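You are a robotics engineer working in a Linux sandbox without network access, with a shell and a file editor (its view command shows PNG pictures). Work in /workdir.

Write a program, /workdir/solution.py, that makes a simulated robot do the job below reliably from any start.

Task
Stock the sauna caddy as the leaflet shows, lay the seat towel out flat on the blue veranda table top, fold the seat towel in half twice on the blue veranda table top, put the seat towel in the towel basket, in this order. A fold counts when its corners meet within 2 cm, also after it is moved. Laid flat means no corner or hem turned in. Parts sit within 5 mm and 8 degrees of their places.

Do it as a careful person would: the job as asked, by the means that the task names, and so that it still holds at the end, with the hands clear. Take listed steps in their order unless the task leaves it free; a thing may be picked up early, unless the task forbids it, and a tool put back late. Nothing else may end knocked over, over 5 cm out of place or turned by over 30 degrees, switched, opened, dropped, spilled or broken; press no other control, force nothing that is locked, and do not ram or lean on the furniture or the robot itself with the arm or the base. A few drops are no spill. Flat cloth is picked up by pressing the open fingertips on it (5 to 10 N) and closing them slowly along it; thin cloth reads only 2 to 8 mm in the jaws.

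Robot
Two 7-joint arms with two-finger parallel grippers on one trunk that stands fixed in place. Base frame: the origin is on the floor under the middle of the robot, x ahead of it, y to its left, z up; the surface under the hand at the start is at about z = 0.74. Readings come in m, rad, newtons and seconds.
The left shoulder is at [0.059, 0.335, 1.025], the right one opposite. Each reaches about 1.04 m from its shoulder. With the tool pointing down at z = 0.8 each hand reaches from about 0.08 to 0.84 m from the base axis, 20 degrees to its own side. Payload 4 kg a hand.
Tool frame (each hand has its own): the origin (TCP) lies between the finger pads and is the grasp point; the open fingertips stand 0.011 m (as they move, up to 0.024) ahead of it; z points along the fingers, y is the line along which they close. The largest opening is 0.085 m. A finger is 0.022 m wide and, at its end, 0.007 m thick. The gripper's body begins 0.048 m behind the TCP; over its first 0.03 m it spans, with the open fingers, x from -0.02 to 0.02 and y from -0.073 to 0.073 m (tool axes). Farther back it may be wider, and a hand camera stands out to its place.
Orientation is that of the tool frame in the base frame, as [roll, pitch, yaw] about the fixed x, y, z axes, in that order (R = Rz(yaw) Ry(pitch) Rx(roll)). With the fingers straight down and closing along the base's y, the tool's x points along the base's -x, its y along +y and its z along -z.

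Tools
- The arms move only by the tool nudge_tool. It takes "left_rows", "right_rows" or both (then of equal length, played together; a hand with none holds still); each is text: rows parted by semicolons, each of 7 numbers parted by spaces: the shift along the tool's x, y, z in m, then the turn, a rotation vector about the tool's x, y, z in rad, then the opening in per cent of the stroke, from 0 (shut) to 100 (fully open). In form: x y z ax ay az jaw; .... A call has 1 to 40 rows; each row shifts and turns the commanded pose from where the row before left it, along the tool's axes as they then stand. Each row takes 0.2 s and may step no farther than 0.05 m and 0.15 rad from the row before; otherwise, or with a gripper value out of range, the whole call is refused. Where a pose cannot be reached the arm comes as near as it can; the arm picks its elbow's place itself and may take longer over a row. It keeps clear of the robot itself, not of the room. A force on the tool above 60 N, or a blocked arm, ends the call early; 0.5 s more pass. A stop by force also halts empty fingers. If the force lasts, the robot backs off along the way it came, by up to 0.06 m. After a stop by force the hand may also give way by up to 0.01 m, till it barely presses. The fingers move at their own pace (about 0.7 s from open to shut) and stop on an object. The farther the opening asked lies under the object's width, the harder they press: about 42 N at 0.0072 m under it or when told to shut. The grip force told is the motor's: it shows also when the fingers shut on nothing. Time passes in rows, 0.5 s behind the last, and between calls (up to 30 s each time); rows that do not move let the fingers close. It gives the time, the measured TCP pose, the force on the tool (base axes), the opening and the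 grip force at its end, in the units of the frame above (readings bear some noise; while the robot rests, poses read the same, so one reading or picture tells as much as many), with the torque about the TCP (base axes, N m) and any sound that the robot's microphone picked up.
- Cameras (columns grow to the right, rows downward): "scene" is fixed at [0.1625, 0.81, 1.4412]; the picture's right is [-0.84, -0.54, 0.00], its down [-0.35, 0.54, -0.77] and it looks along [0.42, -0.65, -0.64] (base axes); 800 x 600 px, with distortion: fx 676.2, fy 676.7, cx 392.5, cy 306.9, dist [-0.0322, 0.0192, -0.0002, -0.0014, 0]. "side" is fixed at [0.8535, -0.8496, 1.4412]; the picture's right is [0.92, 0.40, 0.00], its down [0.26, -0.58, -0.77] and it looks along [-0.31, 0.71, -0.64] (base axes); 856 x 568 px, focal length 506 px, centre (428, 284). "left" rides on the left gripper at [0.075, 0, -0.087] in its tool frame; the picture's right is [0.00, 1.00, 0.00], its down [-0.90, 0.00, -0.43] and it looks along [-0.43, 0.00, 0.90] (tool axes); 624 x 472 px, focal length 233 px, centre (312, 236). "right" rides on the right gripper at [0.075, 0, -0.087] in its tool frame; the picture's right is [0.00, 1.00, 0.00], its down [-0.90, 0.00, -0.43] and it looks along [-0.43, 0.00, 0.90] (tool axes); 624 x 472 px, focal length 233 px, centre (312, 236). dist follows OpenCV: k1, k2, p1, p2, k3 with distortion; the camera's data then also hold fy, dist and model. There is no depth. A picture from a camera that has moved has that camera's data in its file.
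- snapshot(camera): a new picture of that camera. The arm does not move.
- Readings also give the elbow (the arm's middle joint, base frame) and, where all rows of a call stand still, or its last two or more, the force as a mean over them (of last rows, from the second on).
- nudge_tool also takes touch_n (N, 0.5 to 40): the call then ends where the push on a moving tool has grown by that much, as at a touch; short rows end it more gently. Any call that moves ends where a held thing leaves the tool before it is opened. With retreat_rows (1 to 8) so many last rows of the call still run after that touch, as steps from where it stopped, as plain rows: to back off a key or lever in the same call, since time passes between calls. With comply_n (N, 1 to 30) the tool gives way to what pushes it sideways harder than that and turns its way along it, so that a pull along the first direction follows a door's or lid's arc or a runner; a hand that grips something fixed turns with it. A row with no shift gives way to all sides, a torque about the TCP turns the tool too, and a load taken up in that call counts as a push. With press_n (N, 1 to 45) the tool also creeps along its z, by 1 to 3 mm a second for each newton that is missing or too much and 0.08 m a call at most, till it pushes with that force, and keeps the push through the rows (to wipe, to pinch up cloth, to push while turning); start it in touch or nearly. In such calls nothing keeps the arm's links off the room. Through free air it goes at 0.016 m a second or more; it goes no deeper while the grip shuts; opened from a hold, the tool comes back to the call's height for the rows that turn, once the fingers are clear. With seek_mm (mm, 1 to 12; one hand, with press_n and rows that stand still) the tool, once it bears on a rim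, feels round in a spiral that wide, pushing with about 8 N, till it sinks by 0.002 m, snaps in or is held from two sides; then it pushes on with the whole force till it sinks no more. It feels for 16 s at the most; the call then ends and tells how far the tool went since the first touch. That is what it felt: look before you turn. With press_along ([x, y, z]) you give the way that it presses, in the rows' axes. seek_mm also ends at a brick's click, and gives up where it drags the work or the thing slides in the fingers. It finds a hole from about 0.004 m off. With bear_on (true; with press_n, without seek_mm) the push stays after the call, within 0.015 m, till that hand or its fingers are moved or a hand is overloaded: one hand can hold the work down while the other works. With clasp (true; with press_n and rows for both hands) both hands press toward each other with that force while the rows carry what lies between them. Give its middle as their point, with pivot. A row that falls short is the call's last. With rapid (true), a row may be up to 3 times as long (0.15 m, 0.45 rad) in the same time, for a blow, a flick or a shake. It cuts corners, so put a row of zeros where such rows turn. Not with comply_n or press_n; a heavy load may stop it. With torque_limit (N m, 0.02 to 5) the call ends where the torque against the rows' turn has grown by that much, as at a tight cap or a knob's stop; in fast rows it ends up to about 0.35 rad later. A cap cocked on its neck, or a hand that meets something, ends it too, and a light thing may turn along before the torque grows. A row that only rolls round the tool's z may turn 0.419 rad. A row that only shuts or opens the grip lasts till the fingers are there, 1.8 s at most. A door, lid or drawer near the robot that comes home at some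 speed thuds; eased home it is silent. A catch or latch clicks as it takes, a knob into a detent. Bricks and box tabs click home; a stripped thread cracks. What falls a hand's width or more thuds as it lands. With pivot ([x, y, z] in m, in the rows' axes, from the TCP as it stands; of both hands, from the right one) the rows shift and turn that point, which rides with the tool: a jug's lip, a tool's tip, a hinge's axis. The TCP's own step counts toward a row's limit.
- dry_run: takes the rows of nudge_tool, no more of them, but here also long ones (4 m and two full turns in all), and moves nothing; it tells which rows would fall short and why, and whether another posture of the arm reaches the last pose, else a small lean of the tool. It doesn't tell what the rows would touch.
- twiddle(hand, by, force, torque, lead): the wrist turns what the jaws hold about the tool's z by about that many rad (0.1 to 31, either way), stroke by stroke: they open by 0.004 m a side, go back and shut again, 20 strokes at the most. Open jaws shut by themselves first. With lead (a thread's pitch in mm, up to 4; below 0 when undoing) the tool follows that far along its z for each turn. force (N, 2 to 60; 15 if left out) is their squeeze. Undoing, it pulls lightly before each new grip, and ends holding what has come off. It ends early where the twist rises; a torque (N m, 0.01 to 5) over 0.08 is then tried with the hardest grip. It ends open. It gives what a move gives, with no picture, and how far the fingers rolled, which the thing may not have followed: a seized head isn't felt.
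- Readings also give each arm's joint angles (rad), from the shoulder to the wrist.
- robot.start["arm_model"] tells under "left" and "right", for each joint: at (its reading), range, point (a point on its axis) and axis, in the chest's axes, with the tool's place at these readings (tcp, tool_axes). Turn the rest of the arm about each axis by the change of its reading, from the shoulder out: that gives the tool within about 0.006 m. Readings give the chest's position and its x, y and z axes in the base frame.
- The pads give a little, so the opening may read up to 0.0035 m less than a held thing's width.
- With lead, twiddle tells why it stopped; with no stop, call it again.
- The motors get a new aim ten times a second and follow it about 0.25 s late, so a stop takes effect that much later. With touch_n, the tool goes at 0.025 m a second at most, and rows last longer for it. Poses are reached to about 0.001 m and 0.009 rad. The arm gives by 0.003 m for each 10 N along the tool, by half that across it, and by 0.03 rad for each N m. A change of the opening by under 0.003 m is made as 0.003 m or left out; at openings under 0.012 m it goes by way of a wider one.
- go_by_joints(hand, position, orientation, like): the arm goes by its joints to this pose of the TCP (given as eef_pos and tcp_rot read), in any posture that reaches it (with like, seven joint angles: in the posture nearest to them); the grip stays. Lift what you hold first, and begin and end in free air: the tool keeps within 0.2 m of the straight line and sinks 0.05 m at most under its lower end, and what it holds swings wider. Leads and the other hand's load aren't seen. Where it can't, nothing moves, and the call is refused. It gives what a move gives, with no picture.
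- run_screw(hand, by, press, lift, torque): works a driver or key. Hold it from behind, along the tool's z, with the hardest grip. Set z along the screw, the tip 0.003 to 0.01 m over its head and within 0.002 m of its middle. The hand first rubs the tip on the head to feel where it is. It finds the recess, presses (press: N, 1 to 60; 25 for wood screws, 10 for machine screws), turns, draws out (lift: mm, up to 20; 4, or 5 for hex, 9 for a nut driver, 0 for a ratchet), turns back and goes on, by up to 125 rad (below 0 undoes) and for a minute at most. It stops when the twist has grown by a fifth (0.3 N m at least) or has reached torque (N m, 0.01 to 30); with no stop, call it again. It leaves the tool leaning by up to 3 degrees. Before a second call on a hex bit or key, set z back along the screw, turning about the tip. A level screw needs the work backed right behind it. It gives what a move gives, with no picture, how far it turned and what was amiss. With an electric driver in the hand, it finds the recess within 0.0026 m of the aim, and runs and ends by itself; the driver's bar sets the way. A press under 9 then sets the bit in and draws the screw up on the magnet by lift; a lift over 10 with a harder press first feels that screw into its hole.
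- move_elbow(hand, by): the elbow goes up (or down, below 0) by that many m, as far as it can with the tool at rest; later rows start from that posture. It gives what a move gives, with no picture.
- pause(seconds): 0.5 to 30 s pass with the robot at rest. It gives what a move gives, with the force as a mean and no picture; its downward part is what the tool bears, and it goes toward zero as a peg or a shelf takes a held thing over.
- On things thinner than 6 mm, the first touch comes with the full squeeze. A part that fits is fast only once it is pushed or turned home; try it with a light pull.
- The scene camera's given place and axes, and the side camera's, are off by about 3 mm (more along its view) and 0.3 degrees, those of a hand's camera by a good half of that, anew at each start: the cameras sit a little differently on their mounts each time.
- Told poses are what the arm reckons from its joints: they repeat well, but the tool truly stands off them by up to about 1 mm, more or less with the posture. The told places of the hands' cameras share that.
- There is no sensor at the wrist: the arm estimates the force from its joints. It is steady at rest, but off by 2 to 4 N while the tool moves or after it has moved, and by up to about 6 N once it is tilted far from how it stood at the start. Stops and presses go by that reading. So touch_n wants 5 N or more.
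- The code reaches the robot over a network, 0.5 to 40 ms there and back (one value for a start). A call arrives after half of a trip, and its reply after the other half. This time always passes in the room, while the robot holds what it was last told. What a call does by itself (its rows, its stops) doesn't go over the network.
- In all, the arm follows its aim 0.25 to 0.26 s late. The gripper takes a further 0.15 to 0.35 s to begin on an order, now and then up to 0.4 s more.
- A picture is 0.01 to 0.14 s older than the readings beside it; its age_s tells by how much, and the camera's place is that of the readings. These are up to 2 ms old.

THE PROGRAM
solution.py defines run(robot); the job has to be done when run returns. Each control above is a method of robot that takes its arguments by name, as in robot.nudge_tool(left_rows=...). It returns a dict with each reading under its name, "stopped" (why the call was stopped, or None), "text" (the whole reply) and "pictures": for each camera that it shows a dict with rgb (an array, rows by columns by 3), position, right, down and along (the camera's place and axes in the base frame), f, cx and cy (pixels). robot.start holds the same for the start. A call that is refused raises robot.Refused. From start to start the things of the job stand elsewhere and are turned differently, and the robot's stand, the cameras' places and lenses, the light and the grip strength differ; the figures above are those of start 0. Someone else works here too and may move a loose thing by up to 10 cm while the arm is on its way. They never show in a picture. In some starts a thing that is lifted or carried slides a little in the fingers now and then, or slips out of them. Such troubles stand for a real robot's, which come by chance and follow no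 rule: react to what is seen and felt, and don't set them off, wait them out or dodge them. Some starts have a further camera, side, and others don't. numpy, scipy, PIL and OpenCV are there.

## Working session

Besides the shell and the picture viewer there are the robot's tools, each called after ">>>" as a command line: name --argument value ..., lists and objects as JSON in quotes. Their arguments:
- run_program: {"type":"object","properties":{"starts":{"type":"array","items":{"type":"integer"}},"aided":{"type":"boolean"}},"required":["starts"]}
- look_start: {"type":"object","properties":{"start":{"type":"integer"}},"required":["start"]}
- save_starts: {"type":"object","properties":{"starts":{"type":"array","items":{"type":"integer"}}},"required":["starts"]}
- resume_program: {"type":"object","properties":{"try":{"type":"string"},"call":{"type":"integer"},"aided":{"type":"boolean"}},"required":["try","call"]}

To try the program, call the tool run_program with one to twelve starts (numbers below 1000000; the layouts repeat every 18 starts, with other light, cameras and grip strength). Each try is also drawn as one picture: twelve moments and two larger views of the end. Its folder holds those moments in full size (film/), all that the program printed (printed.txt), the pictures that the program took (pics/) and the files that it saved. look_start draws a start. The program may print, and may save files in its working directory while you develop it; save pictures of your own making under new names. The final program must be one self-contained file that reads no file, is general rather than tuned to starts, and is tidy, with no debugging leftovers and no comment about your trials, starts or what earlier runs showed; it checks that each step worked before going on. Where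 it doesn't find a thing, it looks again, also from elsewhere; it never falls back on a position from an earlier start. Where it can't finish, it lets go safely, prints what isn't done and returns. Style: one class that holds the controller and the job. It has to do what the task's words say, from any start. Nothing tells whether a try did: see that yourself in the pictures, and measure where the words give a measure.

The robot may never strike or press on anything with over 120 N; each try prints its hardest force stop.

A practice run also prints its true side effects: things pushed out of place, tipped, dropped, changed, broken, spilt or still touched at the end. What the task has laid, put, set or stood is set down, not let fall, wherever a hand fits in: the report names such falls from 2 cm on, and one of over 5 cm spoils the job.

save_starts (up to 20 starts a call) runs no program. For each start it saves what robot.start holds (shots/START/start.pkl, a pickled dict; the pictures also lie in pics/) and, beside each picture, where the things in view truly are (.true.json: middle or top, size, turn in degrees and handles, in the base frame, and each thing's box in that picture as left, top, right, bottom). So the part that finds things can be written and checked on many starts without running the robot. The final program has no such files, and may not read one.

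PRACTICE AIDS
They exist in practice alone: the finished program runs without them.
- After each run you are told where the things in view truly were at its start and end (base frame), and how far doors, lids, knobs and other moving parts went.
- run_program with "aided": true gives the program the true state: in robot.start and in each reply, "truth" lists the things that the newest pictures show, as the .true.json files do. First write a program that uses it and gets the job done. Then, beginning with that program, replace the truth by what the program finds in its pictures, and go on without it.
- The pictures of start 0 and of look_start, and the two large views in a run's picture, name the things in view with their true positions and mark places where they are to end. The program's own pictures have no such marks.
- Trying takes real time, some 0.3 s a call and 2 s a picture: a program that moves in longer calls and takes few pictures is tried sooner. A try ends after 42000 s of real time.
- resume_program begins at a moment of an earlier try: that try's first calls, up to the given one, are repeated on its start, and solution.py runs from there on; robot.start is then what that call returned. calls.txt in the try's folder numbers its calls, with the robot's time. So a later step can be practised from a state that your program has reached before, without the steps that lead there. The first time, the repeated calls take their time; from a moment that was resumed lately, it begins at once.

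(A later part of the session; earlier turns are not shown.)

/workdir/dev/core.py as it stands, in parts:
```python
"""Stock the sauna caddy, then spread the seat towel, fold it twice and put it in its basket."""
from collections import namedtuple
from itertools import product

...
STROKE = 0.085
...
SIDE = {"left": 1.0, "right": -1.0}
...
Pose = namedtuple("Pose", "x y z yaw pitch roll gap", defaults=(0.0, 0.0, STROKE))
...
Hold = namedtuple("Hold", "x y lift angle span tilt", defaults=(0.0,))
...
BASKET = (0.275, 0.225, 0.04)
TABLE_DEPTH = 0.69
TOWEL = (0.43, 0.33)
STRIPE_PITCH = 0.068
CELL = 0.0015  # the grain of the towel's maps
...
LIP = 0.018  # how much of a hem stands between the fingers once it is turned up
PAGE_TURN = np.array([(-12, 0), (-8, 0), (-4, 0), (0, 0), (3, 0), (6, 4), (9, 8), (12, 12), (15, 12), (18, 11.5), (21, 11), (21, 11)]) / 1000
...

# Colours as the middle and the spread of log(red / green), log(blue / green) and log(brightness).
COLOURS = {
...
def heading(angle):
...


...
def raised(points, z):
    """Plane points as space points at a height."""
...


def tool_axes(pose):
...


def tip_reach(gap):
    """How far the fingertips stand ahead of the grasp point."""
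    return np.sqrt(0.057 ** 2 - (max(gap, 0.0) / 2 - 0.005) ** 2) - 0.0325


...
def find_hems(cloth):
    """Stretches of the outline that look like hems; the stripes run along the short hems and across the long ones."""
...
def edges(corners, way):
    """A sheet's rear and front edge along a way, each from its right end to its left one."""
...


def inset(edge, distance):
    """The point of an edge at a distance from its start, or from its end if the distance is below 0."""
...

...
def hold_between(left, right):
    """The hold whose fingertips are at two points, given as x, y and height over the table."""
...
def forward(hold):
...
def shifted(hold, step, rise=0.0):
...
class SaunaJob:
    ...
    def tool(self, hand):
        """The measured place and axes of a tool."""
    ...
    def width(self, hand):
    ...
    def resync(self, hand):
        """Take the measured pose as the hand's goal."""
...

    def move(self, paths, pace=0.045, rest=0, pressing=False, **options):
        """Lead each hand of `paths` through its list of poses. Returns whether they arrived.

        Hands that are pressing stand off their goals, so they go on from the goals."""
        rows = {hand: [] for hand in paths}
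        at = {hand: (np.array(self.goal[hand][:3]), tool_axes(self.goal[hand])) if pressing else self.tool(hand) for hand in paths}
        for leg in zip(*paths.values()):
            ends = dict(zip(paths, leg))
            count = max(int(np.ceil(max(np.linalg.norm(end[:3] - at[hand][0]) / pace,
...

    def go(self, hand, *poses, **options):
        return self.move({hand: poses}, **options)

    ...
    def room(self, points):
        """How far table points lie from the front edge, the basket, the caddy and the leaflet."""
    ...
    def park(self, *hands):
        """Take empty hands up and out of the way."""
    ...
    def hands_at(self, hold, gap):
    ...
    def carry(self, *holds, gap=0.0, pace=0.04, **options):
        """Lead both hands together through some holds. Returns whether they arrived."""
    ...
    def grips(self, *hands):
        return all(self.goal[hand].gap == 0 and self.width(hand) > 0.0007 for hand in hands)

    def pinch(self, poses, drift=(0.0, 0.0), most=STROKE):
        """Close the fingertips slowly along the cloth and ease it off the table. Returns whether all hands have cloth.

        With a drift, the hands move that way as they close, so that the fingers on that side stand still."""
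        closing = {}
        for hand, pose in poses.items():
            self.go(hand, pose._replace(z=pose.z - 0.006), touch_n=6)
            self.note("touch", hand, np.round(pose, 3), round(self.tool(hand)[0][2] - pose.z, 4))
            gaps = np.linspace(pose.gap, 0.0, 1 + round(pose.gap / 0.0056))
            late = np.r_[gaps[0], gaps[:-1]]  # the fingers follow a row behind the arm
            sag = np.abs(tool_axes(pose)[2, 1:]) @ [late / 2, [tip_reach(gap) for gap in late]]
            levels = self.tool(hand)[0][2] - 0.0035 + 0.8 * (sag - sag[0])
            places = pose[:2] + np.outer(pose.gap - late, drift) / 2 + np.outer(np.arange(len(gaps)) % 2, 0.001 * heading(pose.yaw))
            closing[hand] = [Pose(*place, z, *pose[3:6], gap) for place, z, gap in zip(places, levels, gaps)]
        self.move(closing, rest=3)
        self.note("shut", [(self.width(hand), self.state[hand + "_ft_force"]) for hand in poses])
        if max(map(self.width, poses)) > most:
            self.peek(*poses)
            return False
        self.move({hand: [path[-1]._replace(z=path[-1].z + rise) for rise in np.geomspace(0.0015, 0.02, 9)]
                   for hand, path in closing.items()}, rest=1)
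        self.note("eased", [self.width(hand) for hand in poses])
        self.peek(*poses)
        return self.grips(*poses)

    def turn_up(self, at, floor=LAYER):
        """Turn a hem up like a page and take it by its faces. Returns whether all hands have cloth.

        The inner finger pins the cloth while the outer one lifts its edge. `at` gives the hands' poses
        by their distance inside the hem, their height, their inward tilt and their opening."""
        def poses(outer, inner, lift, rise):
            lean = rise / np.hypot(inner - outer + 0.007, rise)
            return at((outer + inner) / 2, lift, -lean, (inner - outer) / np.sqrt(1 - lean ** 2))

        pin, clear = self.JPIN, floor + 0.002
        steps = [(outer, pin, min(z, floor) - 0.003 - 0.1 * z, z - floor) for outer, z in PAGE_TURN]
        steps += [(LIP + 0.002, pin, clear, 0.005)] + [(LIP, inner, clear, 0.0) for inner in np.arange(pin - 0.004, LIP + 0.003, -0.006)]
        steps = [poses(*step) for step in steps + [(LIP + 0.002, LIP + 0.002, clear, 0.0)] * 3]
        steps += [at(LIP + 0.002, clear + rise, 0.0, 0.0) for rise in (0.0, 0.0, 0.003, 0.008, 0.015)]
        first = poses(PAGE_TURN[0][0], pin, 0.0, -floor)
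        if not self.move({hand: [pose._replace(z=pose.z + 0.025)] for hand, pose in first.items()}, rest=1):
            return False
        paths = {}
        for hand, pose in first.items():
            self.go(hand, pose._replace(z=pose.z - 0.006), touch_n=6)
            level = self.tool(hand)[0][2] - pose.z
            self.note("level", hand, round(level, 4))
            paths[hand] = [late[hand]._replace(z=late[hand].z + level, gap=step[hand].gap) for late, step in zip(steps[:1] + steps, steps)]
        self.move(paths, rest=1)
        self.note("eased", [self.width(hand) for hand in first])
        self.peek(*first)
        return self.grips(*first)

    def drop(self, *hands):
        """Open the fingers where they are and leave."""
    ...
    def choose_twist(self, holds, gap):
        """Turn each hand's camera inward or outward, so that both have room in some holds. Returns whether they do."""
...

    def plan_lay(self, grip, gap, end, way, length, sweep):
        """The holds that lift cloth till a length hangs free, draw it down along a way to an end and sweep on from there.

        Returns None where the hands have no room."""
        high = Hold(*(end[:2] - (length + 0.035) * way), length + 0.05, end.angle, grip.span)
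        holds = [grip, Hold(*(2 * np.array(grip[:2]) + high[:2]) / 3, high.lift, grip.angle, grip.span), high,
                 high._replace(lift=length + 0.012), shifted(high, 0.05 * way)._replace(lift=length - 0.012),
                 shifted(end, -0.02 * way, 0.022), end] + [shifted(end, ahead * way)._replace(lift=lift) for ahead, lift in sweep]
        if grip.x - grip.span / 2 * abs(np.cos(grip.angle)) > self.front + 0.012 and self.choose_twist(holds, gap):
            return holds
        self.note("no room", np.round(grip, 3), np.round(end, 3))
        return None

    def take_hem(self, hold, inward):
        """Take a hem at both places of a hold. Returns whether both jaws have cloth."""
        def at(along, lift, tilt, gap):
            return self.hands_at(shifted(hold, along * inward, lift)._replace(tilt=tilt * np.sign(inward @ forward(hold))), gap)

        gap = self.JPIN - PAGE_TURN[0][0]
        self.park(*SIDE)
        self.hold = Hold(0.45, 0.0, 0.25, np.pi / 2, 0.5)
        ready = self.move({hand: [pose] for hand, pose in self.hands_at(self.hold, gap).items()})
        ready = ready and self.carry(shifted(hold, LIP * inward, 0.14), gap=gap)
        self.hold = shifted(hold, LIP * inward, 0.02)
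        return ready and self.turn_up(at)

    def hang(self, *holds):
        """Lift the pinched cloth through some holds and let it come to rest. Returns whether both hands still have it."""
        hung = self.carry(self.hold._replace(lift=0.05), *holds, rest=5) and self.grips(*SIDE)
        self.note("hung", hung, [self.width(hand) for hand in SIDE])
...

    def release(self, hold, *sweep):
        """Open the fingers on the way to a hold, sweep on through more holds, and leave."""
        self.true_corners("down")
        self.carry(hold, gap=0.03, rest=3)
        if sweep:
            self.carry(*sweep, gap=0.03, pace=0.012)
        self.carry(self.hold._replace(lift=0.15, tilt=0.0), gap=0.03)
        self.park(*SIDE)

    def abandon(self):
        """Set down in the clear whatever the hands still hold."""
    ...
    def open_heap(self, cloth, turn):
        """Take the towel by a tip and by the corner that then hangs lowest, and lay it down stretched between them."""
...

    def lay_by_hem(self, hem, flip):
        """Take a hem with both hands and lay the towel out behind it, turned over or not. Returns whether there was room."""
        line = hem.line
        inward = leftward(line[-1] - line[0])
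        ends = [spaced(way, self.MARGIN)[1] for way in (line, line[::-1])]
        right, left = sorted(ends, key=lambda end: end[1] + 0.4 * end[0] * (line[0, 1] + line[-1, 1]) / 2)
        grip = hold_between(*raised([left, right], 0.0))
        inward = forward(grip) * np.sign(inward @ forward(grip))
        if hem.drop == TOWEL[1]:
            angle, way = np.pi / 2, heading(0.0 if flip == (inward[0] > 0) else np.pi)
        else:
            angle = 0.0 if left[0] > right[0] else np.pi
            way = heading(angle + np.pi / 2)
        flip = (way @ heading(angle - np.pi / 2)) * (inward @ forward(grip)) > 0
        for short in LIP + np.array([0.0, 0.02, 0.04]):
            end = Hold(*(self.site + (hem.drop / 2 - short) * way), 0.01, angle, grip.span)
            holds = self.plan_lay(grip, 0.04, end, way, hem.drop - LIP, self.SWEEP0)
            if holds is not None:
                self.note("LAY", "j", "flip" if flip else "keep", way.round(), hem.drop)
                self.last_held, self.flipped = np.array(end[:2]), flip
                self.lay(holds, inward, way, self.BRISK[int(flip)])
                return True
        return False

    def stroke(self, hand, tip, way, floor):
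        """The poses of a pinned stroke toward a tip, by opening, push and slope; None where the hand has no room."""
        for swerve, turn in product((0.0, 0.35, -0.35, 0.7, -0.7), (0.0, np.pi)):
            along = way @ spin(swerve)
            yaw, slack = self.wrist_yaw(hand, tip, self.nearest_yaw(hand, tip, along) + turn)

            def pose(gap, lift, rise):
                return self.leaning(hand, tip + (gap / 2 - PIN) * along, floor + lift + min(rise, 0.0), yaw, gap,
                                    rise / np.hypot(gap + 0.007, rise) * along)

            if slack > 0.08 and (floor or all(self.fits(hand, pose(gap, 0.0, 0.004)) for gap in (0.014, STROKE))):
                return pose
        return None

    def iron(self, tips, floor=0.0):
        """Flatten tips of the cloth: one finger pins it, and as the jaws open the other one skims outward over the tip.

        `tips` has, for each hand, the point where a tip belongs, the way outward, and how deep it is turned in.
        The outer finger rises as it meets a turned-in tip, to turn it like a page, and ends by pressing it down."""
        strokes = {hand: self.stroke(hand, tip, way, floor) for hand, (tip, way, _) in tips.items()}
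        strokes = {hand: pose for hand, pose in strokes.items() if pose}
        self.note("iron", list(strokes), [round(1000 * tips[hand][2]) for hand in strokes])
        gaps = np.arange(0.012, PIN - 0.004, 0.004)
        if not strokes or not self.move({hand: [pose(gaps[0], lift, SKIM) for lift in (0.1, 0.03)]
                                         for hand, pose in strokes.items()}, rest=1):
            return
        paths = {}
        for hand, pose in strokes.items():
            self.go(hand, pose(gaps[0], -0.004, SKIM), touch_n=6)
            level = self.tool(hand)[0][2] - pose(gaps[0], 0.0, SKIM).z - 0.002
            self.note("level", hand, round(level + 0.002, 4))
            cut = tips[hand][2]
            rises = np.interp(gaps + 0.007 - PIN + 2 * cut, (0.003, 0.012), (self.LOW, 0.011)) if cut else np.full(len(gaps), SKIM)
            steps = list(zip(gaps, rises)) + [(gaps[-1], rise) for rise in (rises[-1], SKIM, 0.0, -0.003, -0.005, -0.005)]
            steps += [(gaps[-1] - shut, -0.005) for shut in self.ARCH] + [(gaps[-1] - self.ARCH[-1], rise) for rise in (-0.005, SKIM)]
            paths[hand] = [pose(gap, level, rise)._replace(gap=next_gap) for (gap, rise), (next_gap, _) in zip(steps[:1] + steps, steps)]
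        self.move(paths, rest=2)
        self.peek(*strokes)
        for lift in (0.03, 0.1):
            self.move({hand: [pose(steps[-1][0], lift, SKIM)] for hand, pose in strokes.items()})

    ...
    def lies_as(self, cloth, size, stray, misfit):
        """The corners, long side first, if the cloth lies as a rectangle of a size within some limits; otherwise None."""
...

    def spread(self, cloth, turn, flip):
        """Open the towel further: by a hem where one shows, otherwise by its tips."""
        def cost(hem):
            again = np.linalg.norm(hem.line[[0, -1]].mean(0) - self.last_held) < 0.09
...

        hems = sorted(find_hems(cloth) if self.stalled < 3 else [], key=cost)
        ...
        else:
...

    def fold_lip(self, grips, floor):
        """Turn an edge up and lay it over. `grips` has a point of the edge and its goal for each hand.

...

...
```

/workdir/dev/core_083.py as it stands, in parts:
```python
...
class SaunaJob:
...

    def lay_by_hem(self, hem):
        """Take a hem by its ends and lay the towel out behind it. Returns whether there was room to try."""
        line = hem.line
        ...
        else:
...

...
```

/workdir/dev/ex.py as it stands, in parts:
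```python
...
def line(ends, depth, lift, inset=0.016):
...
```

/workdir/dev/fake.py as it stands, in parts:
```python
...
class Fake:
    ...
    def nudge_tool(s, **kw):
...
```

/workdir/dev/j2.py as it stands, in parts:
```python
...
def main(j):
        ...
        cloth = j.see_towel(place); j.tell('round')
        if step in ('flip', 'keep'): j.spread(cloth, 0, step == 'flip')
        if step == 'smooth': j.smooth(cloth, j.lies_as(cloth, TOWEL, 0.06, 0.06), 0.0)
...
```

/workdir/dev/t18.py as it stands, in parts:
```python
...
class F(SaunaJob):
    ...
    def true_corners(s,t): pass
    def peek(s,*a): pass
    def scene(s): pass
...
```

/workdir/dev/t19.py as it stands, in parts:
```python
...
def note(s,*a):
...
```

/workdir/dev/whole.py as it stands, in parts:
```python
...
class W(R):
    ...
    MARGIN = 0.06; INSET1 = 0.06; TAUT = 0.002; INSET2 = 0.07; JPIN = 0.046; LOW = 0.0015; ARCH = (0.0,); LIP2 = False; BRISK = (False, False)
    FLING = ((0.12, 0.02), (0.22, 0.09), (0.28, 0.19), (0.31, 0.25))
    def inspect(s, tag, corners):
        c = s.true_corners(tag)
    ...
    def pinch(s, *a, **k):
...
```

```bash
cd /workdir/dev; cp core.py core_089.py; python - <<'E'
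import re
s=open('core.py').read()
a=s.index('    def plan_lay(self'); b=s.index('    def take_hem(self')
s=s[:a]+'''    def plan_lay(self, grip, gap, end, way, length, sweep):
        """The holds that lift cloth till a length hangs free, draw it down along a way to an end and sweep on from there.

        Away from the robot it is drawn up over the table's edge, which combs its free hem out.
        Returns None where the hands have no room."""
        if way[0] > 0.5:
            high = Hold(max(self.front - 0.04, CROSSBAR + 0.016), end.y, length + 0.05, end.angle, grip.span)
            down = [high._replace(lift=length - self.SINK), high._replace(x=self.front + 0.02, lift=length - self.SINK + 0.005),
                    high._replace(x=self.front + 0.45 * length, lift=0.72 * length)]
        else:
            high = Hold(*(end[:2] - (length + 0.035) * way), length + 0.05, end.angle, grip.span)
            down = [high._replace(lift=length + 0.012), shifted(high, 0.05 * way)._replace(lift=length - 0.012)]
        plan = Lay(grip, [Hold(*(2 * np.array(grip[:2]) + high[:2]) / 3, high.lift, grip.angle, grip.span), high],
                   down + [shifted(end, -0.02 * way, 0.022), end], [shifted(end, ahead * way)._replace(lift=lift) for ahead, lift in sweep])
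        if grip.x - grip.span / 2 * abs(np.cos(grip.angle)) > self.front + 0.012 and self.choose_twist([grip, *plan.up, *plan.down, *plan.off], gap):
            return plan
        self.note("no room", np.round(grip, 3), np.round(end, 3))
        return None

    def approach(self, hold, gap):
        """Bring both open hands over a hold. Returns whether they got there."""
        self.park(*SIDE)
        self.hold = Hold(0.45, 0.0, 0.25, np.pi / 2, 0.5)
        ready = self.move({hand: [pose] for hand, pose in self.hands_at(self.hold, gap).items()})
        ready = ready and self.carry(hold._replace(lift=0.14), gap=gap)
        self.hold = hold._replace(lift=0.02)
        return ready

'''+s[b:]
a=s.index('        gap = self.JPIN - PAGE_TURN[0][0]\n        self.park(*SIDE)'); b=s.index('    def release(self')
s=s[:a]+'''        return self.approach(shifted(hold, LIP * inward), self.JPIN - PAGE_TURN[0][0]) and self.turn_up(at)

    def lay(self, plan):
        """Carry out a planned lay of the cloth that both hands have. Returns whether they kept it to the end."""
        held = self.carry(self.hold._replace(lift=0.05), *plan.up, rest=5) and self.grips(*SIDE)
        self.note("hung", held, [self.width(hand) for hand in SIDE])
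        self.true_corners("hung")
        held = held and self.carry(plan.down[0], pace=0.02, rest=1)
        self.true_corners("sunk")
        if held and self.carry(*plan.down[1:], pace=0.025) and self.grips(*SIDE):
            self.release(*plan.off)
            return True
        self.abandon()
        return False

'''+s[b:]
a=s.index('        if hem.drop == TOWEL[1]:\n            angle, way'); b=s.index('    def stroke(self')
s=s[:a]+'''        angle = np.pi / 2 if hem.drop == TOWEL[1] else 0.0 if left[0] > right[0] else np.pi
        way = heading(0.0 if hem.drop == TOWEL[1] else angle + np.pi / 2)
        for short in LIP + np.array([0.0, 0.02, 0.04]):
            end = Hold(*(self.site + (hem.drop / 2 - short) * way), 0.01, angle, grip.span)
            plan = self.plan_lay(grip, 0.04, end, way, hem.drop - LIP, self.SWEEP0)
            if plan is not None:
                self.note("LAY", "jj", "flip" if (way @ forward(end)) * (inward @ forward(grip)) > 0 else "keep", way.round(), hem.drop)
                if self.take_hem(grip, inward):
                    self.lay(plan)
                else:
                    self.drop(*SIDE)
                return True
        return False

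'''+s[b:]
s=s.replace('''    def lay_by_hem(self, hem, flip):
        """Take a hem with both hands and lay the towel out behind it, turned over or not.''','''    def lay_by_hem(self, hem):
        """Take a hem with both hands and lay the towel out behind it.''')
a=s.index('    def spread(self'); b=s.index('    def fold_lip(self')
s=s[:a]+'''    def spread(self, cloth, turn, near=0.0):
        """Open the towel further: by a hem where one shows, otherwise by its tips."""
        def cost(hem):
            return 0.2 * (hem.drop == TOWEL[0]) - hem.merit + near * hem.line[:, 0].mean()

        hems = sorted(find_hems(cloth) if self.stalled < 3 else [], key=cost)
        self.note("hems", [(np.round(hem.line[[0, -1]], 3).tolist(), round(hem.merit, 2)) for hem in hems[:3]])
        if any(self.lay_by_hem(hem) for hem in hems[:8]):
            self.stalled = self.stalled + 1 if cloth.area < 0.75 * np.prod(TOWEL) else 0
        else:
            self.stalled = 0
            self.open_heap(cloth, turn)

    def halve(self, corners):
        """Pinch a ridge along the flat towel's middle, let both halves hang from it, and lay them down together."""
        middle, gap = edges(corners, heading(0.0)).mean(0), self.RIDGE
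        grip = hold_between(*raised([inset(middle, -self.INSET1), inset(middle, self.INSET1)], 0.0))
        end = Hold(self.site[0] + 0.01, self.site[1], 0.012, np.pi / 2, grip.span)
        plan = self.plan_lay(grip, gap, end, heading(0.0), TOWEL[1] / 2 - LIP, self.SWEEP1)
        if plan is None or not self.approach(grip, gap):
            return
        poses = self.hands_at(grip, gap)
        if self.move({hand: [pose._replace(z=pose.z + 0.025)] for hand, pose in poses.items()}, rest=1) and self.pinch(poses, most=0.009):
            self.lay(plan)
        else:
            self.drop(*SIDE)

'''+s[b:]
s=s.replace('''# Colours as the middle''','''# The holds of a lay: where the cloth is taken, lifted, drawn down, and left.
Lay = namedtuple("Lay", "grip up down off")

# Colours as the middle''')
s=s.replace('TABLE_DEPTH = 0.69\n','TABLE_DEPTH = 0.69\nCROSSBAR = 0.19  # how far forward the bar reaches on which the arms stand\n')
open('core.py','w').write(s)
w=open('whole.py').read()
w=w.replace("    FLING = ((0.12, 0.02), (0.22, 0.09), (0.28, 0.19), (0.31, 0.25))\n","    SINK = 0.065; RIDGE = 0.058; SWEEP1 = ((0.012, 0.012), (0.034, 0.012))\n")
open('whole.py','w').write(w)
j=open('j2.py').read()
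j=j.replace("if step in ('flip', 'keep'): j.spread(cloth, 0, step == 'flip')","if step in ('flip', 'keep'): j.spread(cloth, 0, 2 if step == 'flip' else -2)\n        if step == 'halve': j.halve(j.lies_as(cloth, TOWEL, 0.06, 0.06)); j.inspect('half', None)")
open('j2.py','w').write(j)
E
cat /tmp/fk2.py; cat > /dev/null; echo "[dict(DO='flip keep halve second', INSET1=0.07, MARGIN=0.08)]" > variants.txt; python /tmp/fk2.py 'flip keep halve' 2>&1 | tail -30; cat ../solution.py
```

```text
import sys,os,importlib; sys.path.insert(0,'/workdir/dev'); os.chdir('/tmp')
from fake import *
import res, j2
res.R.true_corners=lambda s,*a: np.array([[324,-54,741],[326,-56,756],[653,-54,760],[660,-50,747]])/1000
res.R.save=lambda s:None
r=Run('085_start11'); v0=r.view(0)
res.R.see_towel=lambda s,p,z=1: s.map_towel(v0)
res.R.lies_as=lambda s,p,size,*a: np.roll(s.site+SQUARE*np.array(size)[::-1],-1,0)
k=open('/workdir/dev/count.txt').read()
j2.VARIANTS=[dict(DO=sys.argv[1],**eval(sys.argv[2] if len(sys.argv)>2 else '{}'))]; j2.run(Fake())
open('/workdir/dev/count.txt','w').write(k)
print(''.join(open('log.txt').readlines()[5:])[-1500:],flush=True); os._exit(0)
[0 v-1 t0 r0] VAR {'DO': 'flip keep halve'}
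[0 v-1 t0 r0] hems [([[0.325, 0.269], [0.322, -0.162]], np.float64(0.99)), ([[0.322, -0.162], [0.658, -0.159]], np.float64(1.0)), ([[0.655, 0.275], [0.325, 0.269]], np.float64(0.96))]
[0 v-1 t0 r0] LAY jj flip [1. 0.] 0.33
[5 v-1 t0 r0] level left -0.006
[6 v-1 t0 r0] level right -0.006
[7 v-1 t0 r0] eased [0.005, 0.005]
[10 v1 t0 r0] hung True [0.005, 0.005]
[16 v1 t0 r0] hems [([[0.658, -0.159], [0.655, 0.275]], np.float64(0.96)), ([[0.658, -0.159], [0.661, 0.242]], np.float64(0.76)), ([[0.322, -0.162], [0.658, -0.159]], np.float64(1.0))]
[16 v1 t0 r1] LAY jj keep [1. 0.] 0.33
[21 v1 t0 r1] level left -0.006
[22 v1 t0 r1] level right -0.006
[23 v1 t0 r1] eased [0.005, 0.005]
[26 v3 t0 r1] hung True [0.005, 0.005]
[37 v3 t0 r1] touch left [0.49  0.18  0.759 1.571 0.    0.    0.058] -0.006
[38 v3 t0 r1] touch right [ 0.49  -0.13   0.759 -1.571  0.     0.     0.058] -0.006
[39 v3 t0 r1] shut [(0.005, [0.0, 0.0, 0.0]), (0.005, [0.0, 0.0, 0.0])]
[40 v3 t0 r1] eased [0.005, 0.005]
[43 v5 t0 r1] hung True [0.005, 0.005]
[49 v5 t0 r1] == half [15. 15.]
[49 v5 t0 r1] AT half 49

import sys; sys.path.insert(0, '/workdir/dev')
from j2 import run
```

```bash
cd /workdir/dev; echo "[dict(DO='flip halve second', INSET1=0.07, MARGIN=0.085)]" > variants.txt
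```

```text
(no output)
```

>>> resume_program --try "015_start11" --call 224 --aided true

```text
start 11: the program ran to its end; ended at 434 s after 21 calls; force stops 0; side effects: none; picture: runs/090_start11/film.png
truly, at the start (base frame, m): sauna caddy middle [0.518, 0.431, 0.751], turned -89.0 degrees; brown scent bottle middle [0.473, 0.252, 0.785], turned -10.0 degrees; green scent bottle middle [0.456, 0.054, 0.785], turned 76.0 degrees; grey scent bottle middle [0.583, 0.138, 0.785], turned 20.0 degrees; foot balm pot middle [0.299, 0.191, 0.766], turned 135.0 degrees; round yellow soap middle [0.364, 0.019, 0.758], turned -65.0 degrees; round bath brush middle [0.482, 0.181, 0.773], turned -59.0 degrees; berry cordial can middle [0.591, 0.212, 0.786], turned 46.0 degrees; berry cordial can middle [0.641, -0.006, 0.786], turned 26.0 degrees; seat towel middle [0.446, -0.115, 0.759], its own corners [[0.456, -0.01, 0.741], [0.511, -0.158, 0.741], [0.392, -0.23, 0.742], [0.347, -0.063, 0.756]], 27% lying open; blue veranda table top top [0.62, -0.05, 0.74], turned -90.0 degrees; towel basket top [0.538, -0.43, 0.745], turned -114.0 degrees; towel basket middle [0.538, -0.43, 0.76], turned -114.0 degrees; sauna caddy leaflet middle [0.83, 0.223, 0.873], turned -95.0 degrees
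truly, at the end (base frame, m): sauna caddy middle [0.518, 0.431, 0.751], turned -89.0 degrees; brown scent bottle middle [0.561, 0.468, 0.793], turned -92.0 degrees; green scent bottle middle [0.563, 0.397, 0.793], turned 136.0 degrees; grey scent bottle middle [0.483, 0.466, 0.793], turned 19.0 degrees; foot balm pot middle [0.484, 0.395, 0.774], turned 135.0 degrees; round yellow soap middle [0.405, 0.463, 0.766], turned -65.0 degrees; round bath brush middle [0.407, 0.393, 0.781], turned -59.0 degrees; berry cordial can middle [0.639, 0.399, 0.794], turned 39.0 degrees; berry cordial can middle [0.637, 0.47, 0.794], turned 25.0 degrees; seat towel middle [0.507, 0.035, 0.756], its own corners [[0.615, 0.14, 0.741], [0.518, 0.038, 0.742], [0.465, -0.005, 0.741], [0.525, 0.013, 0.741]], 26% lying open; blue veranda table top top [0.62, -0.05, 0.74], turned -90.0 degrees; towel basket top [0.538, -0.43, 0.745], turned -114.0 degrees; towel basket middle [0.538, -0.43, 0.76], turned -114.0 degrees
```

```bash
cd /workdir/dev; cut -c1-260 ../runs/090_start11/log.txt | tail -40; cat pk.py; ls ../runs/090_start11/pics
```

```text
[0 v-1 t392 r0] calibrated [0.5185 0.432  4.7348] 1 [0.7416 0.1548 0.2183 0.5557 1.5992 0.9539]
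[0 v-1 t392 r0] leaflet [ 0.7348  0.2318 -0.0935]
[0 v-1 t392 r0] front 0.27400000000000013 basket [ 0.5363 -0.4247 -0.4135]
[0 v-1 t392 r0] site [0.49  0.025]
[0 v-1 t392 r0] STOCKED
[0 v-1 t392 r0] VAR {'DO': 'flip halve second', 'INSET1': 0.07, 'MARGIN': 0.085}
[2 v0 t393 r2] T round open 0.99 top 0.751 [[0.32, 0.268, 0.744], [0.321, -0.161, 0.75], [0.653, -0.158, 0.749], [0.655, 0.273, 0.744]]
[2 v0 t393 r2] hems [([[0.325, 0.269], [0.322, -0.162]], np.float64(0.99)), ([[0.322, -0.162], [0.658, -0.159]], np.float64(1.0)), ([[0.655, 0.275], [0.325, 0.269]], np.float64(0.96))]
[2 v0 t393 r2] LAY jj flip [1. 0.] 0.33
[7 v0 t405 r15] level left 0.0001
[8 v0 t407 r19] level right 0.0002
  [9] STOP stopped in row 16 (right hand): the held thing left the tool; the commanded pose is now the measured one
[9 v0 t411 r35] eased [0.0155, 0.0155]
[12 v2 t415 r55] hung False [0.0025, 0.0]
[13 v2 t415 r56] C hung [[202, 226, 352], [184, 171, 58], [392, 91, 8], [219, 178, 52]] 1.119
[14 v2 t415 r57] C sunk [[202, 226, 351], [180, 170, 59], [392, 91, 8], [215, 179, 53]] 1.119
[21 v3 t434 r140] T round open 0.26 top 0.797 [[0.615, 0.14, 0.741], [0.518, 0.038, 0.742], [0.465, -0.005, 0.741], [0.525, 0.013, 0.741]]
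[21 v3 t434 r140] sheet [-143. -232. -170. -160.] stray 30.6 area 0.265
[21 v3 t434 r140] Traceback (most recent call last):
  File "/workdir/dev/res.py", line 38, in run
    try: fn(j)
         ~~^^^
  File "/workdir/dev/j2.py", line 9, in main
    if step == 'halve': j.halve(j.lies_as(cloth, TOWEL, 0.06, 0.06)); j.inspect('half', None)
                        ~~~~~~~^^^^^^^^^^^^^^^^^^^^^^^^^^^^^^^^^^^^^
  File "/workdir/dev/core.py", line 1428, in halve
    middle, gap = edges(corners, heading(0.0)).mean(0), self.RIDGE
                  ~~~~~^^^^^^^^^^^^^^^^^^^^^^^
  File "/workdir/dev/core.py", line 515, in edges
    pairs = np.split(corners[np.argsort(corners @ way)], 2)
                                        ~~~~~~~~^~~~~
ValueError: matmul: Input operand 0 does not have enough dimensions (has 0, gufunc core with signature (n?,k),(k,m?)->(n?,m?) requires 1)

"""raw hand pictures: pk.py cols width run:view,view ... [crop]"""
from rd import *
cols,w=int(sys.argv[1]),int(sys.argv[2]); ims=[]
x0,y0,x1,y1=170,130,454,400
for a in sys.argv[3:]:
    if a[0]=='[': x0,y0,x1,y1=eval(a); continue
    d,vs=a.split(':'); r=Run(d)
    for i in map(int,vs.split(',')):
        im=cv2.imread(r.files[i])[y0:y1,x0:x1]; im=cv2.resize(im,None,fx=2,fy=2,interpolation=cv2.INTER_CUBIC)
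        cv2.putText(im,f"{d.split('start')[1]} v{i} {r.meta[i]['hand'][0]}",(2,24),0,0.9,(0,255,255),2); ims.append(im)
mont(ims,'/workdir/v/a.png',cols,w,int(w*(y1-y0)/(x1-x0)))
264_left.json
264_left.png
266_left.json
266_left.png
274_left.json
274_left.png
275_right.json
275_right.png
278_scene.json
278_scene.png
279_scene.json
279_scene.png
286_left.json
286_left.png
```

```bash
cd /workdir/dev; python - <<'E'
s=open('core.py').read()
a=s.index('    def move(self, paths'); b=s.index('    def go(self, hand')
s=s[:a]+'''    def move(self, paths, pace=0.045, rest=0, stroking=False, **options):
        """Lead each hand of `paths` through its list of poses. Returns whether they arrived.

        Hands that are stroking go on when the robot stops them because cloth has slid off their fingers."""
        at = {hand: self.tool(hand) for hand in paths}
        rows = [{hand: Pose(*at[hand][0], *self.goal[hand][3:]) for hand in paths}]
        for leg in zip(*paths.values()):
            begin, change = rows[-1], {hand: np.subtract(end, rows[-1][hand]) for hand, end in zip(paths, leg)}
            count = int(np.ceil(max(max(np.linalg.norm(way[:3]) / pace, np.linalg.norm(way[3:6]) / 0.12, 1) for way in change.values())))
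            rows += [{hand: Pose(*(begin[hand] + share * change[hand]))._replace(gap=end.gap) for hand, end in zip(paths, leg)}
                     for share in np.arange(1, count + 1) / count]
        self.goal.update(rows[-1])
        rows = rows[1:] + rows[-1:] * rest
        while rows:
            texts = {hand + "_rows": row_text(at[hand], [row[hand] for row in rows[:40]]) for hand in paths}
            self.state = self.robot.nudge_tool(**texts, **options)
            slid = stroking and re.search(r"row (\\d+).*left the tool", self.state["stopped"] or "")
            if slid:
                at, rows = {hand: self.tool(hand) for hand in paths}, rows[max(int(slid[1]) - 1, 1):]
            elif self.state["stopped"] or "out of reach" in self.state["text"]:
                break
            else:
                at, rows = {hand: (pose[:3], tool_axes(pose)) for hand, pose in rows[:40][-1].items()}, rows[40:]
        arrived = not (rows and self.state["stopped"])
        for hand in paths:
            (place, axes), goal = self.tool(hand), self.goal[hand]
            miss = np.linalg.norm(place - goal[:3])
            if self.state["stopped"] or miss > 0.01 or Rotation.from_matrix(axes.T @ tool_axes(goal)).magnitude() > 0.025:
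                self.resync(hand)
            arrived = arrived and miss < 0.015
        return arrived

'''+s[b:]
s=s.replace('''def tip_reach(gap):''','''def row_text(start, poses):
    """The rows that lead a tool from a start (place and axes) through some poses."""
    frames = [start] + [(np.array(pose[:3]), tool_axes(pose)) for pose in poses]
    steps = [np.r_[(place - last_place) @ last_axes, Rotation.from_matrix(last_axes.T @ axes).as_rotvec()]
             for (last_place, last_axes), (place, axes) in zip(frames, frames[1:])]
    return "; ".join(" ".join(f"{value:.5f}" for value in step) + f" {100 * np.clip(pose.gap / STROKE, 0, 1):.1f}"
                     for step, pose in zip(steps, poses))


def tip_reach(gap):''')
s=s.replace('from collections import namedtuple\n','import re\nfrom collections import namedtuple\n')
s=s.replace('''        self.move(paths, rest=1)
        self.note("eased", [self.width(hand) for hand in first])''','''        self.move(paths, rest=1, stroking=True)
        self.note("eased", [self.width(hand) for hand in first])''')
s=s.replace("        self.move(paths, rest=2)\n        self.peek(*strokes)","        self.move(paths, rest=2, stroking=True)\n        self.peek(*strokes)")
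s=s.replace("        self.move(closing, rest=3)\n","        self.move(closing, rest=3, stroking=True)\n")
s=s.replace("self.goal[hand].gap == 0 and self.width(hand) > 0.0007","self.goal[hand].gap == 0 and 0.0007 < self.width(hand) < 0.014")
open('core.py','w').write(s)
E
grep -n "pressing" core.py; python /tmp/fk2.py 'flip halve second stow' 2>&1 | tail -8; python pk.py 2 500 090_start11:1,2
```

```text
1372:        The outer finger rises as it meets a turned-in tip, to turn it like a page, and ends by pressing it down."""
    if step == 'stow' and j.stow(j.lies_as(cloth, np.array(TOWEL) / 2, 0.06, 0.06)): return j.finish()
                                                                                            ~~~~~~~~^^
  File "/workdir/dev/whole.py", line 19, in finish
    way = unit(c.mean(0)[:2] - t['centre'][:2])
                               ~^^^^^^^^^^
TypeError: 'NoneType' object is not subscriptable
```

>>> resume_program --try "015_start11" --call 224 --aided true

```text
start 11: the program ran to its end; ended at 478 s after 51 calls; force stops 0; side effects: none; picture: runs/091_start11/film.png
truly, at the start (base frame, m): sauna caddy middle [0.518, 0.431, 0.751], turned -89.0 degrees; brown scent bottle middle [0.473, 0.252, 0.785], turned -10.0 degrees; green scent bottle middle [0.456, 0.054, 0.785], turned 76.0 degrees; grey scent bottle middle [0.583, 0.138, 0.785], turned 20.0 degrees; foot balm pot middle [0.299, 0.191, 0.766], turned 135.0 degrees; round yellow soap middle [0.364, 0.019, 0.758], turned -65.0 degrees; round bath brush middle [0.482, 0.181, 0.773], turned -59.0 degrees; berry cordial can middle [0.591, 0.212, 0.786], turned 46.0 degrees; berry cordial can middle [0.641, -0.006, 0.786], turned 26.0 degrees; seat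 towel middle [0.446, -0.115, 0.759], its own corners [[0.456, -0.01, 0.741], [0.511, -0.158, 0.741], [0.392, -0.23, 0.742], [0.347, -0.063, 0.756]], 27% lying open; blue veranda table top top [0.62, -0.05, 0.74], turned -90.0 degrees; towel basket top [0.538, -0.43, 0.745], turned -114.0 degrees; towel basket middle [0.538, -0.43, 0.76], turned -114.0 degrees; sauna caddy leaflet middle [0.83, 0.223, 0.873], turned -95.0 degrees
truly, at the end (base frame, m): sauna caddy middle [0.518, 0.431, 0.751], turned -89.0 degrees; brown scent bottle middle [0.561, 0.468, 0.793], turned -92.0 degrees; green scent bottle middle [0.563, 0.397, 0.793], turned 136.0 degrees; grey scent bottle middle [0.483, 0.466, 0.793], turned 19.0 degrees; foot balm pot middle [0.484, 0.395, 0.774], turned 135.0 degrees; round yellow soap middle [0.405, 0.463, 0.766], turned -65.0 degrees; round bath brush middle [0.407, 0.393, 0.781], turned -59.0 degrees; berry cordial can middle [0.639, 0.399, 0.794], turned 39.0 degrees; berry cordial can middle [0.637, 0.47, 0.794], turned 25.0 degrees; seat towel middle [0.441, 0.02, 0.744], its own corners [[0.362, 0.222, 0.752], [0.34, -0.11, 0.749], [0.388, -0.206, 0.741], [0.357, 0.223, 0.748]], 48% lying open; blue veranda table top top [0.62, -0.05, 0.74], turned -90.0 degrees; towel basket top [0.538, -0.43, 0.745], turned -114.0 degrees; towel basket middle [0.538, -0.43, 0.76], turned -114.0 degrees
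```

```bash
cd /workdir/dev; cut -c1-200 ../runs/091_start11/log.txt | tail -n +7; python - <<'E'
import cv2, glob, numpy as np
from mont import *
fs=sorted(glob.glob('/workdir/runs/091_start11/pics/*scene.png'))[:4]
ims=[cv2.imread(f)[50:550,100:800] for f in fs]
fs=sorted(glob.glob('/workdir/runs/091_start11/pics/*left.png'))
ims+=[cv2.imread(f) for f in fs[2:]]
cv2.imwrite('/workdir/v/a.png', np.vstack([np.hstack([cv2.resize(i,(470,350)) for i in (ims+[ims[0]*0]*4)[k:k+4]]) for k in range(0,len(ims),4)]))
E
```

```text
[2 v0 t393 r2] T round open 0.99 top 0.751 [[0.32, 0.268, 0.744], [0.321, -0.161, 0.75], [0.653, -0.158, 0.749], [0.655, 0.273, 0.744]]
[2 v0 t393 r2] hems [([[0.325, 0.269], [0.322, -0.162]], np.float64(0.99)), ([[0.322, -0.162], [0.658, -0.159]], np.float64(1.0)), ([[0.655, 0.275], [0.325, 0.269]], np.float64(0.96))]
[2 v0 t393 r2] LAY jj flip [1. 0.] 0.33
[7 v0 t403 r17] level left 0.0001
[8 v0 t405 r25] level right 0.0002
  [9] STOP stopped in row 16 (right hand): the held thing left the tool; the commanded pose is now the measured one
[10 v0 t412 r55] eased [0.0, 0.0025]
[16 v3 t420 r66] T round open 0.96 top 0.757 [[0.318, 0.268, 0.745], [0.313, -0.151, 0.751], [0.645, -0.16, 0.749], [0.652, 0.27, 0.744]]
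[16 v3 t420 r66] sheet [ 3. -1. -4.  1.] stray 16.0 area 1.004
[21 v3 t431 r79] touch left [0.488 0.2   0.759 1.554 0.    0.    0.058] 0.0018
[22 v3 t433 r88] touch right [ 0.483 -0.089  0.759 -1.587  0.     0.     0.058] 0.0013
[23 v3 t436 r115] shut [(0.0022, [0.8, 0.1, 7.8]), (0.0076, [2.1, -2.8, 10.6])]
[24 v3 t440 r140] eased [0.0022, 0.0025]
[27 v5 t444 r170] hung True [0.0022, 0.0025]
[28 v5 t444 r172] C hung [[250, 223, 48], [238, -108, 45], [237, -179, 56], [255, 224, 46]] 0.953
[30 v5 t446 r188] C sunk [[236, 226, -66], [240, -106, -71], [236, -176, -62], [242, 227, -68]] 0.84
[32 v5 t449 r214] C down [[354, 224, 12], [336, -114, 9], [386, -205, 0], [354, 225, 1]] 0.77
[37 v5 t456 r235] C half [[356, 223, 12], [340, -111, 8], [388, -206, 0], [357, 225, 1]] 0.773
[37 v5 t456 r235] == half [ 11. 107.]
[37 v5 t456 r235] AT half 37
[39 v6 t458 r238] T round open 0.48 top 0.773 [[0.356, 0.223, 0.753], [0.34, -0.111, 0.749], [0.388, -0.206, 0.741], [0.357, 0.225, 0.742]]
[39 v6 t458 r238] sheet [ 4. -3. -9.  3.] stray 24.2 area 0.992
[42 v6 t465 r248] touch left [ 0.428  0.212  0.761  0.05   0.    -0.05   0.058] 0.0
[43 v6 t468 r273] shut [(0.0083, [0.7, 4.1, 10.8])]
[44 v6 t471 r301] eased [0.0025]
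[49 v7 t476 r316] C quarter [[362, 222, 11], [340, -110, 8], [388, -206, 0], [357, 223, 7]] 0.772
[49 v7 t476 r316] == quarter 430
[49 v7 t476 r316] AT quarter 49
[51 v8 t478 r320] T round open 0.48 top 0.772 [[0.362, 0.222, 0.752], [0.34, -0.11, 0.749], [0.388, -0.206, 0.741], [0.357, 0.223, 0.748]]
```

View /workdir/v/a.png

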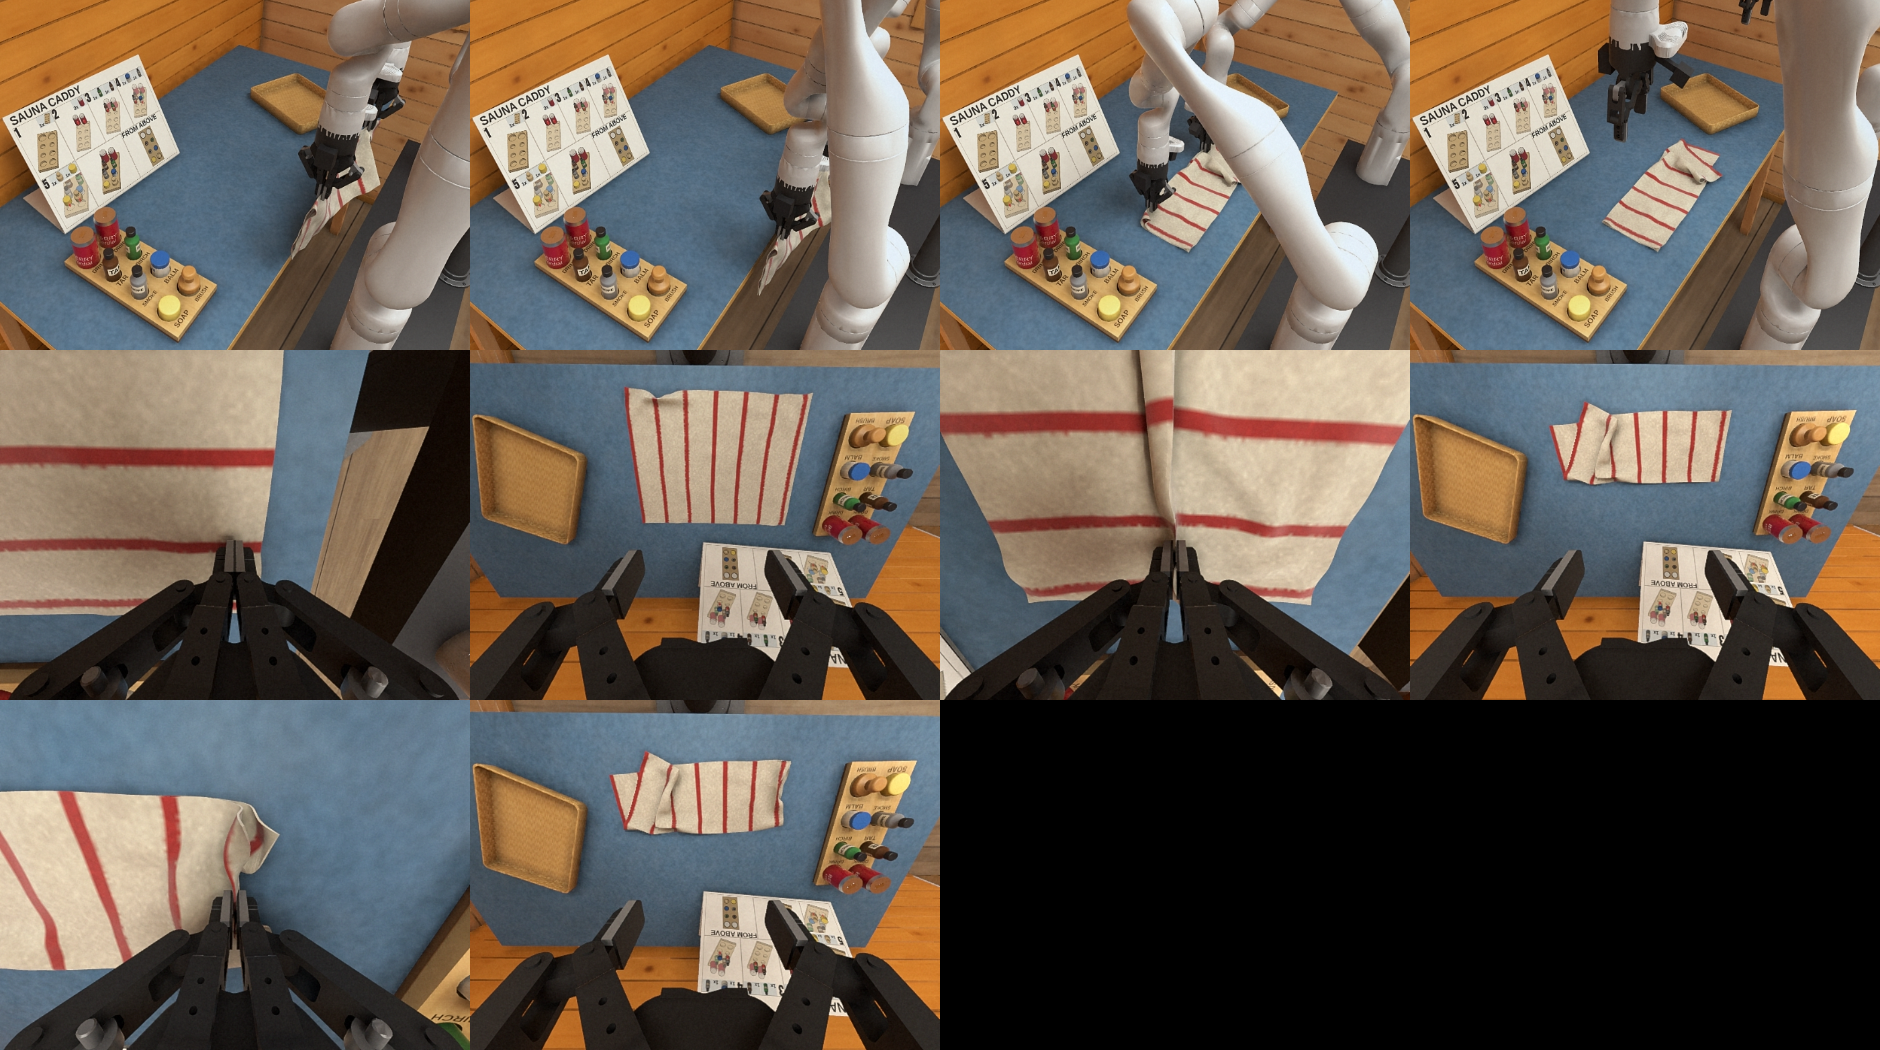

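```bash
cd /workdir/dev; python pk.py 4 460 090_start11:1,2 091_start11:1,2 085_start11:1,2 089_start11:1,2; grep -h "eased\|level" ../runs/08[5-9]*/log.txt | cut -c1-80 | head -60 | paste - - - 
```

```text
[6 v0 t403 r17] level {'left': np.float64(0.00026592413328108133), 'right': np.f	[19 v6 t418 r80] eased [0.0022, 0.0022]	[6 v0 t403 r20] level {'left': np.float64(0.0003659241332810703), 'right': np.fl
[19 v6 t418 r85] eased [0.0025, 0.0022]	[43 v15 t440 r150] level {'left': np.float64(0.0001752138334032427)}	[53 v18 t451 r203] eased [0.0029]
[7 v0 t404 r16] level left -0.0001	[8 v0 t406 r21] level right -0.0004	[9 v0 t412 r50] eased [0.0022, 0.0022]
[6 v0 t401 r12] level left 0.0002	[7 v0 t404 r19] level right -0.0003	[8 v0 t410 r49] eased [0.0104, 0.0022]
[22 v4 t424 r104] level left -0.0004	[23 v4 t426 r112] level right -0.0005	[6 v0 t401 r9] level left 0.0002
[7 v0 t403 r15] level right -0.0005	[8 v0 t410 r44] eased [0.0022, 0.0022]	[22 v4 t424 r103] level left -0.0006
[23 v4 t426 r112] level right -0.0007	[36 v7 t446 r161] level left 0.0002	[37 v7 t453 r195] eased [0.0029]
[49 v9 t468 r272] level left -0.0014		
```

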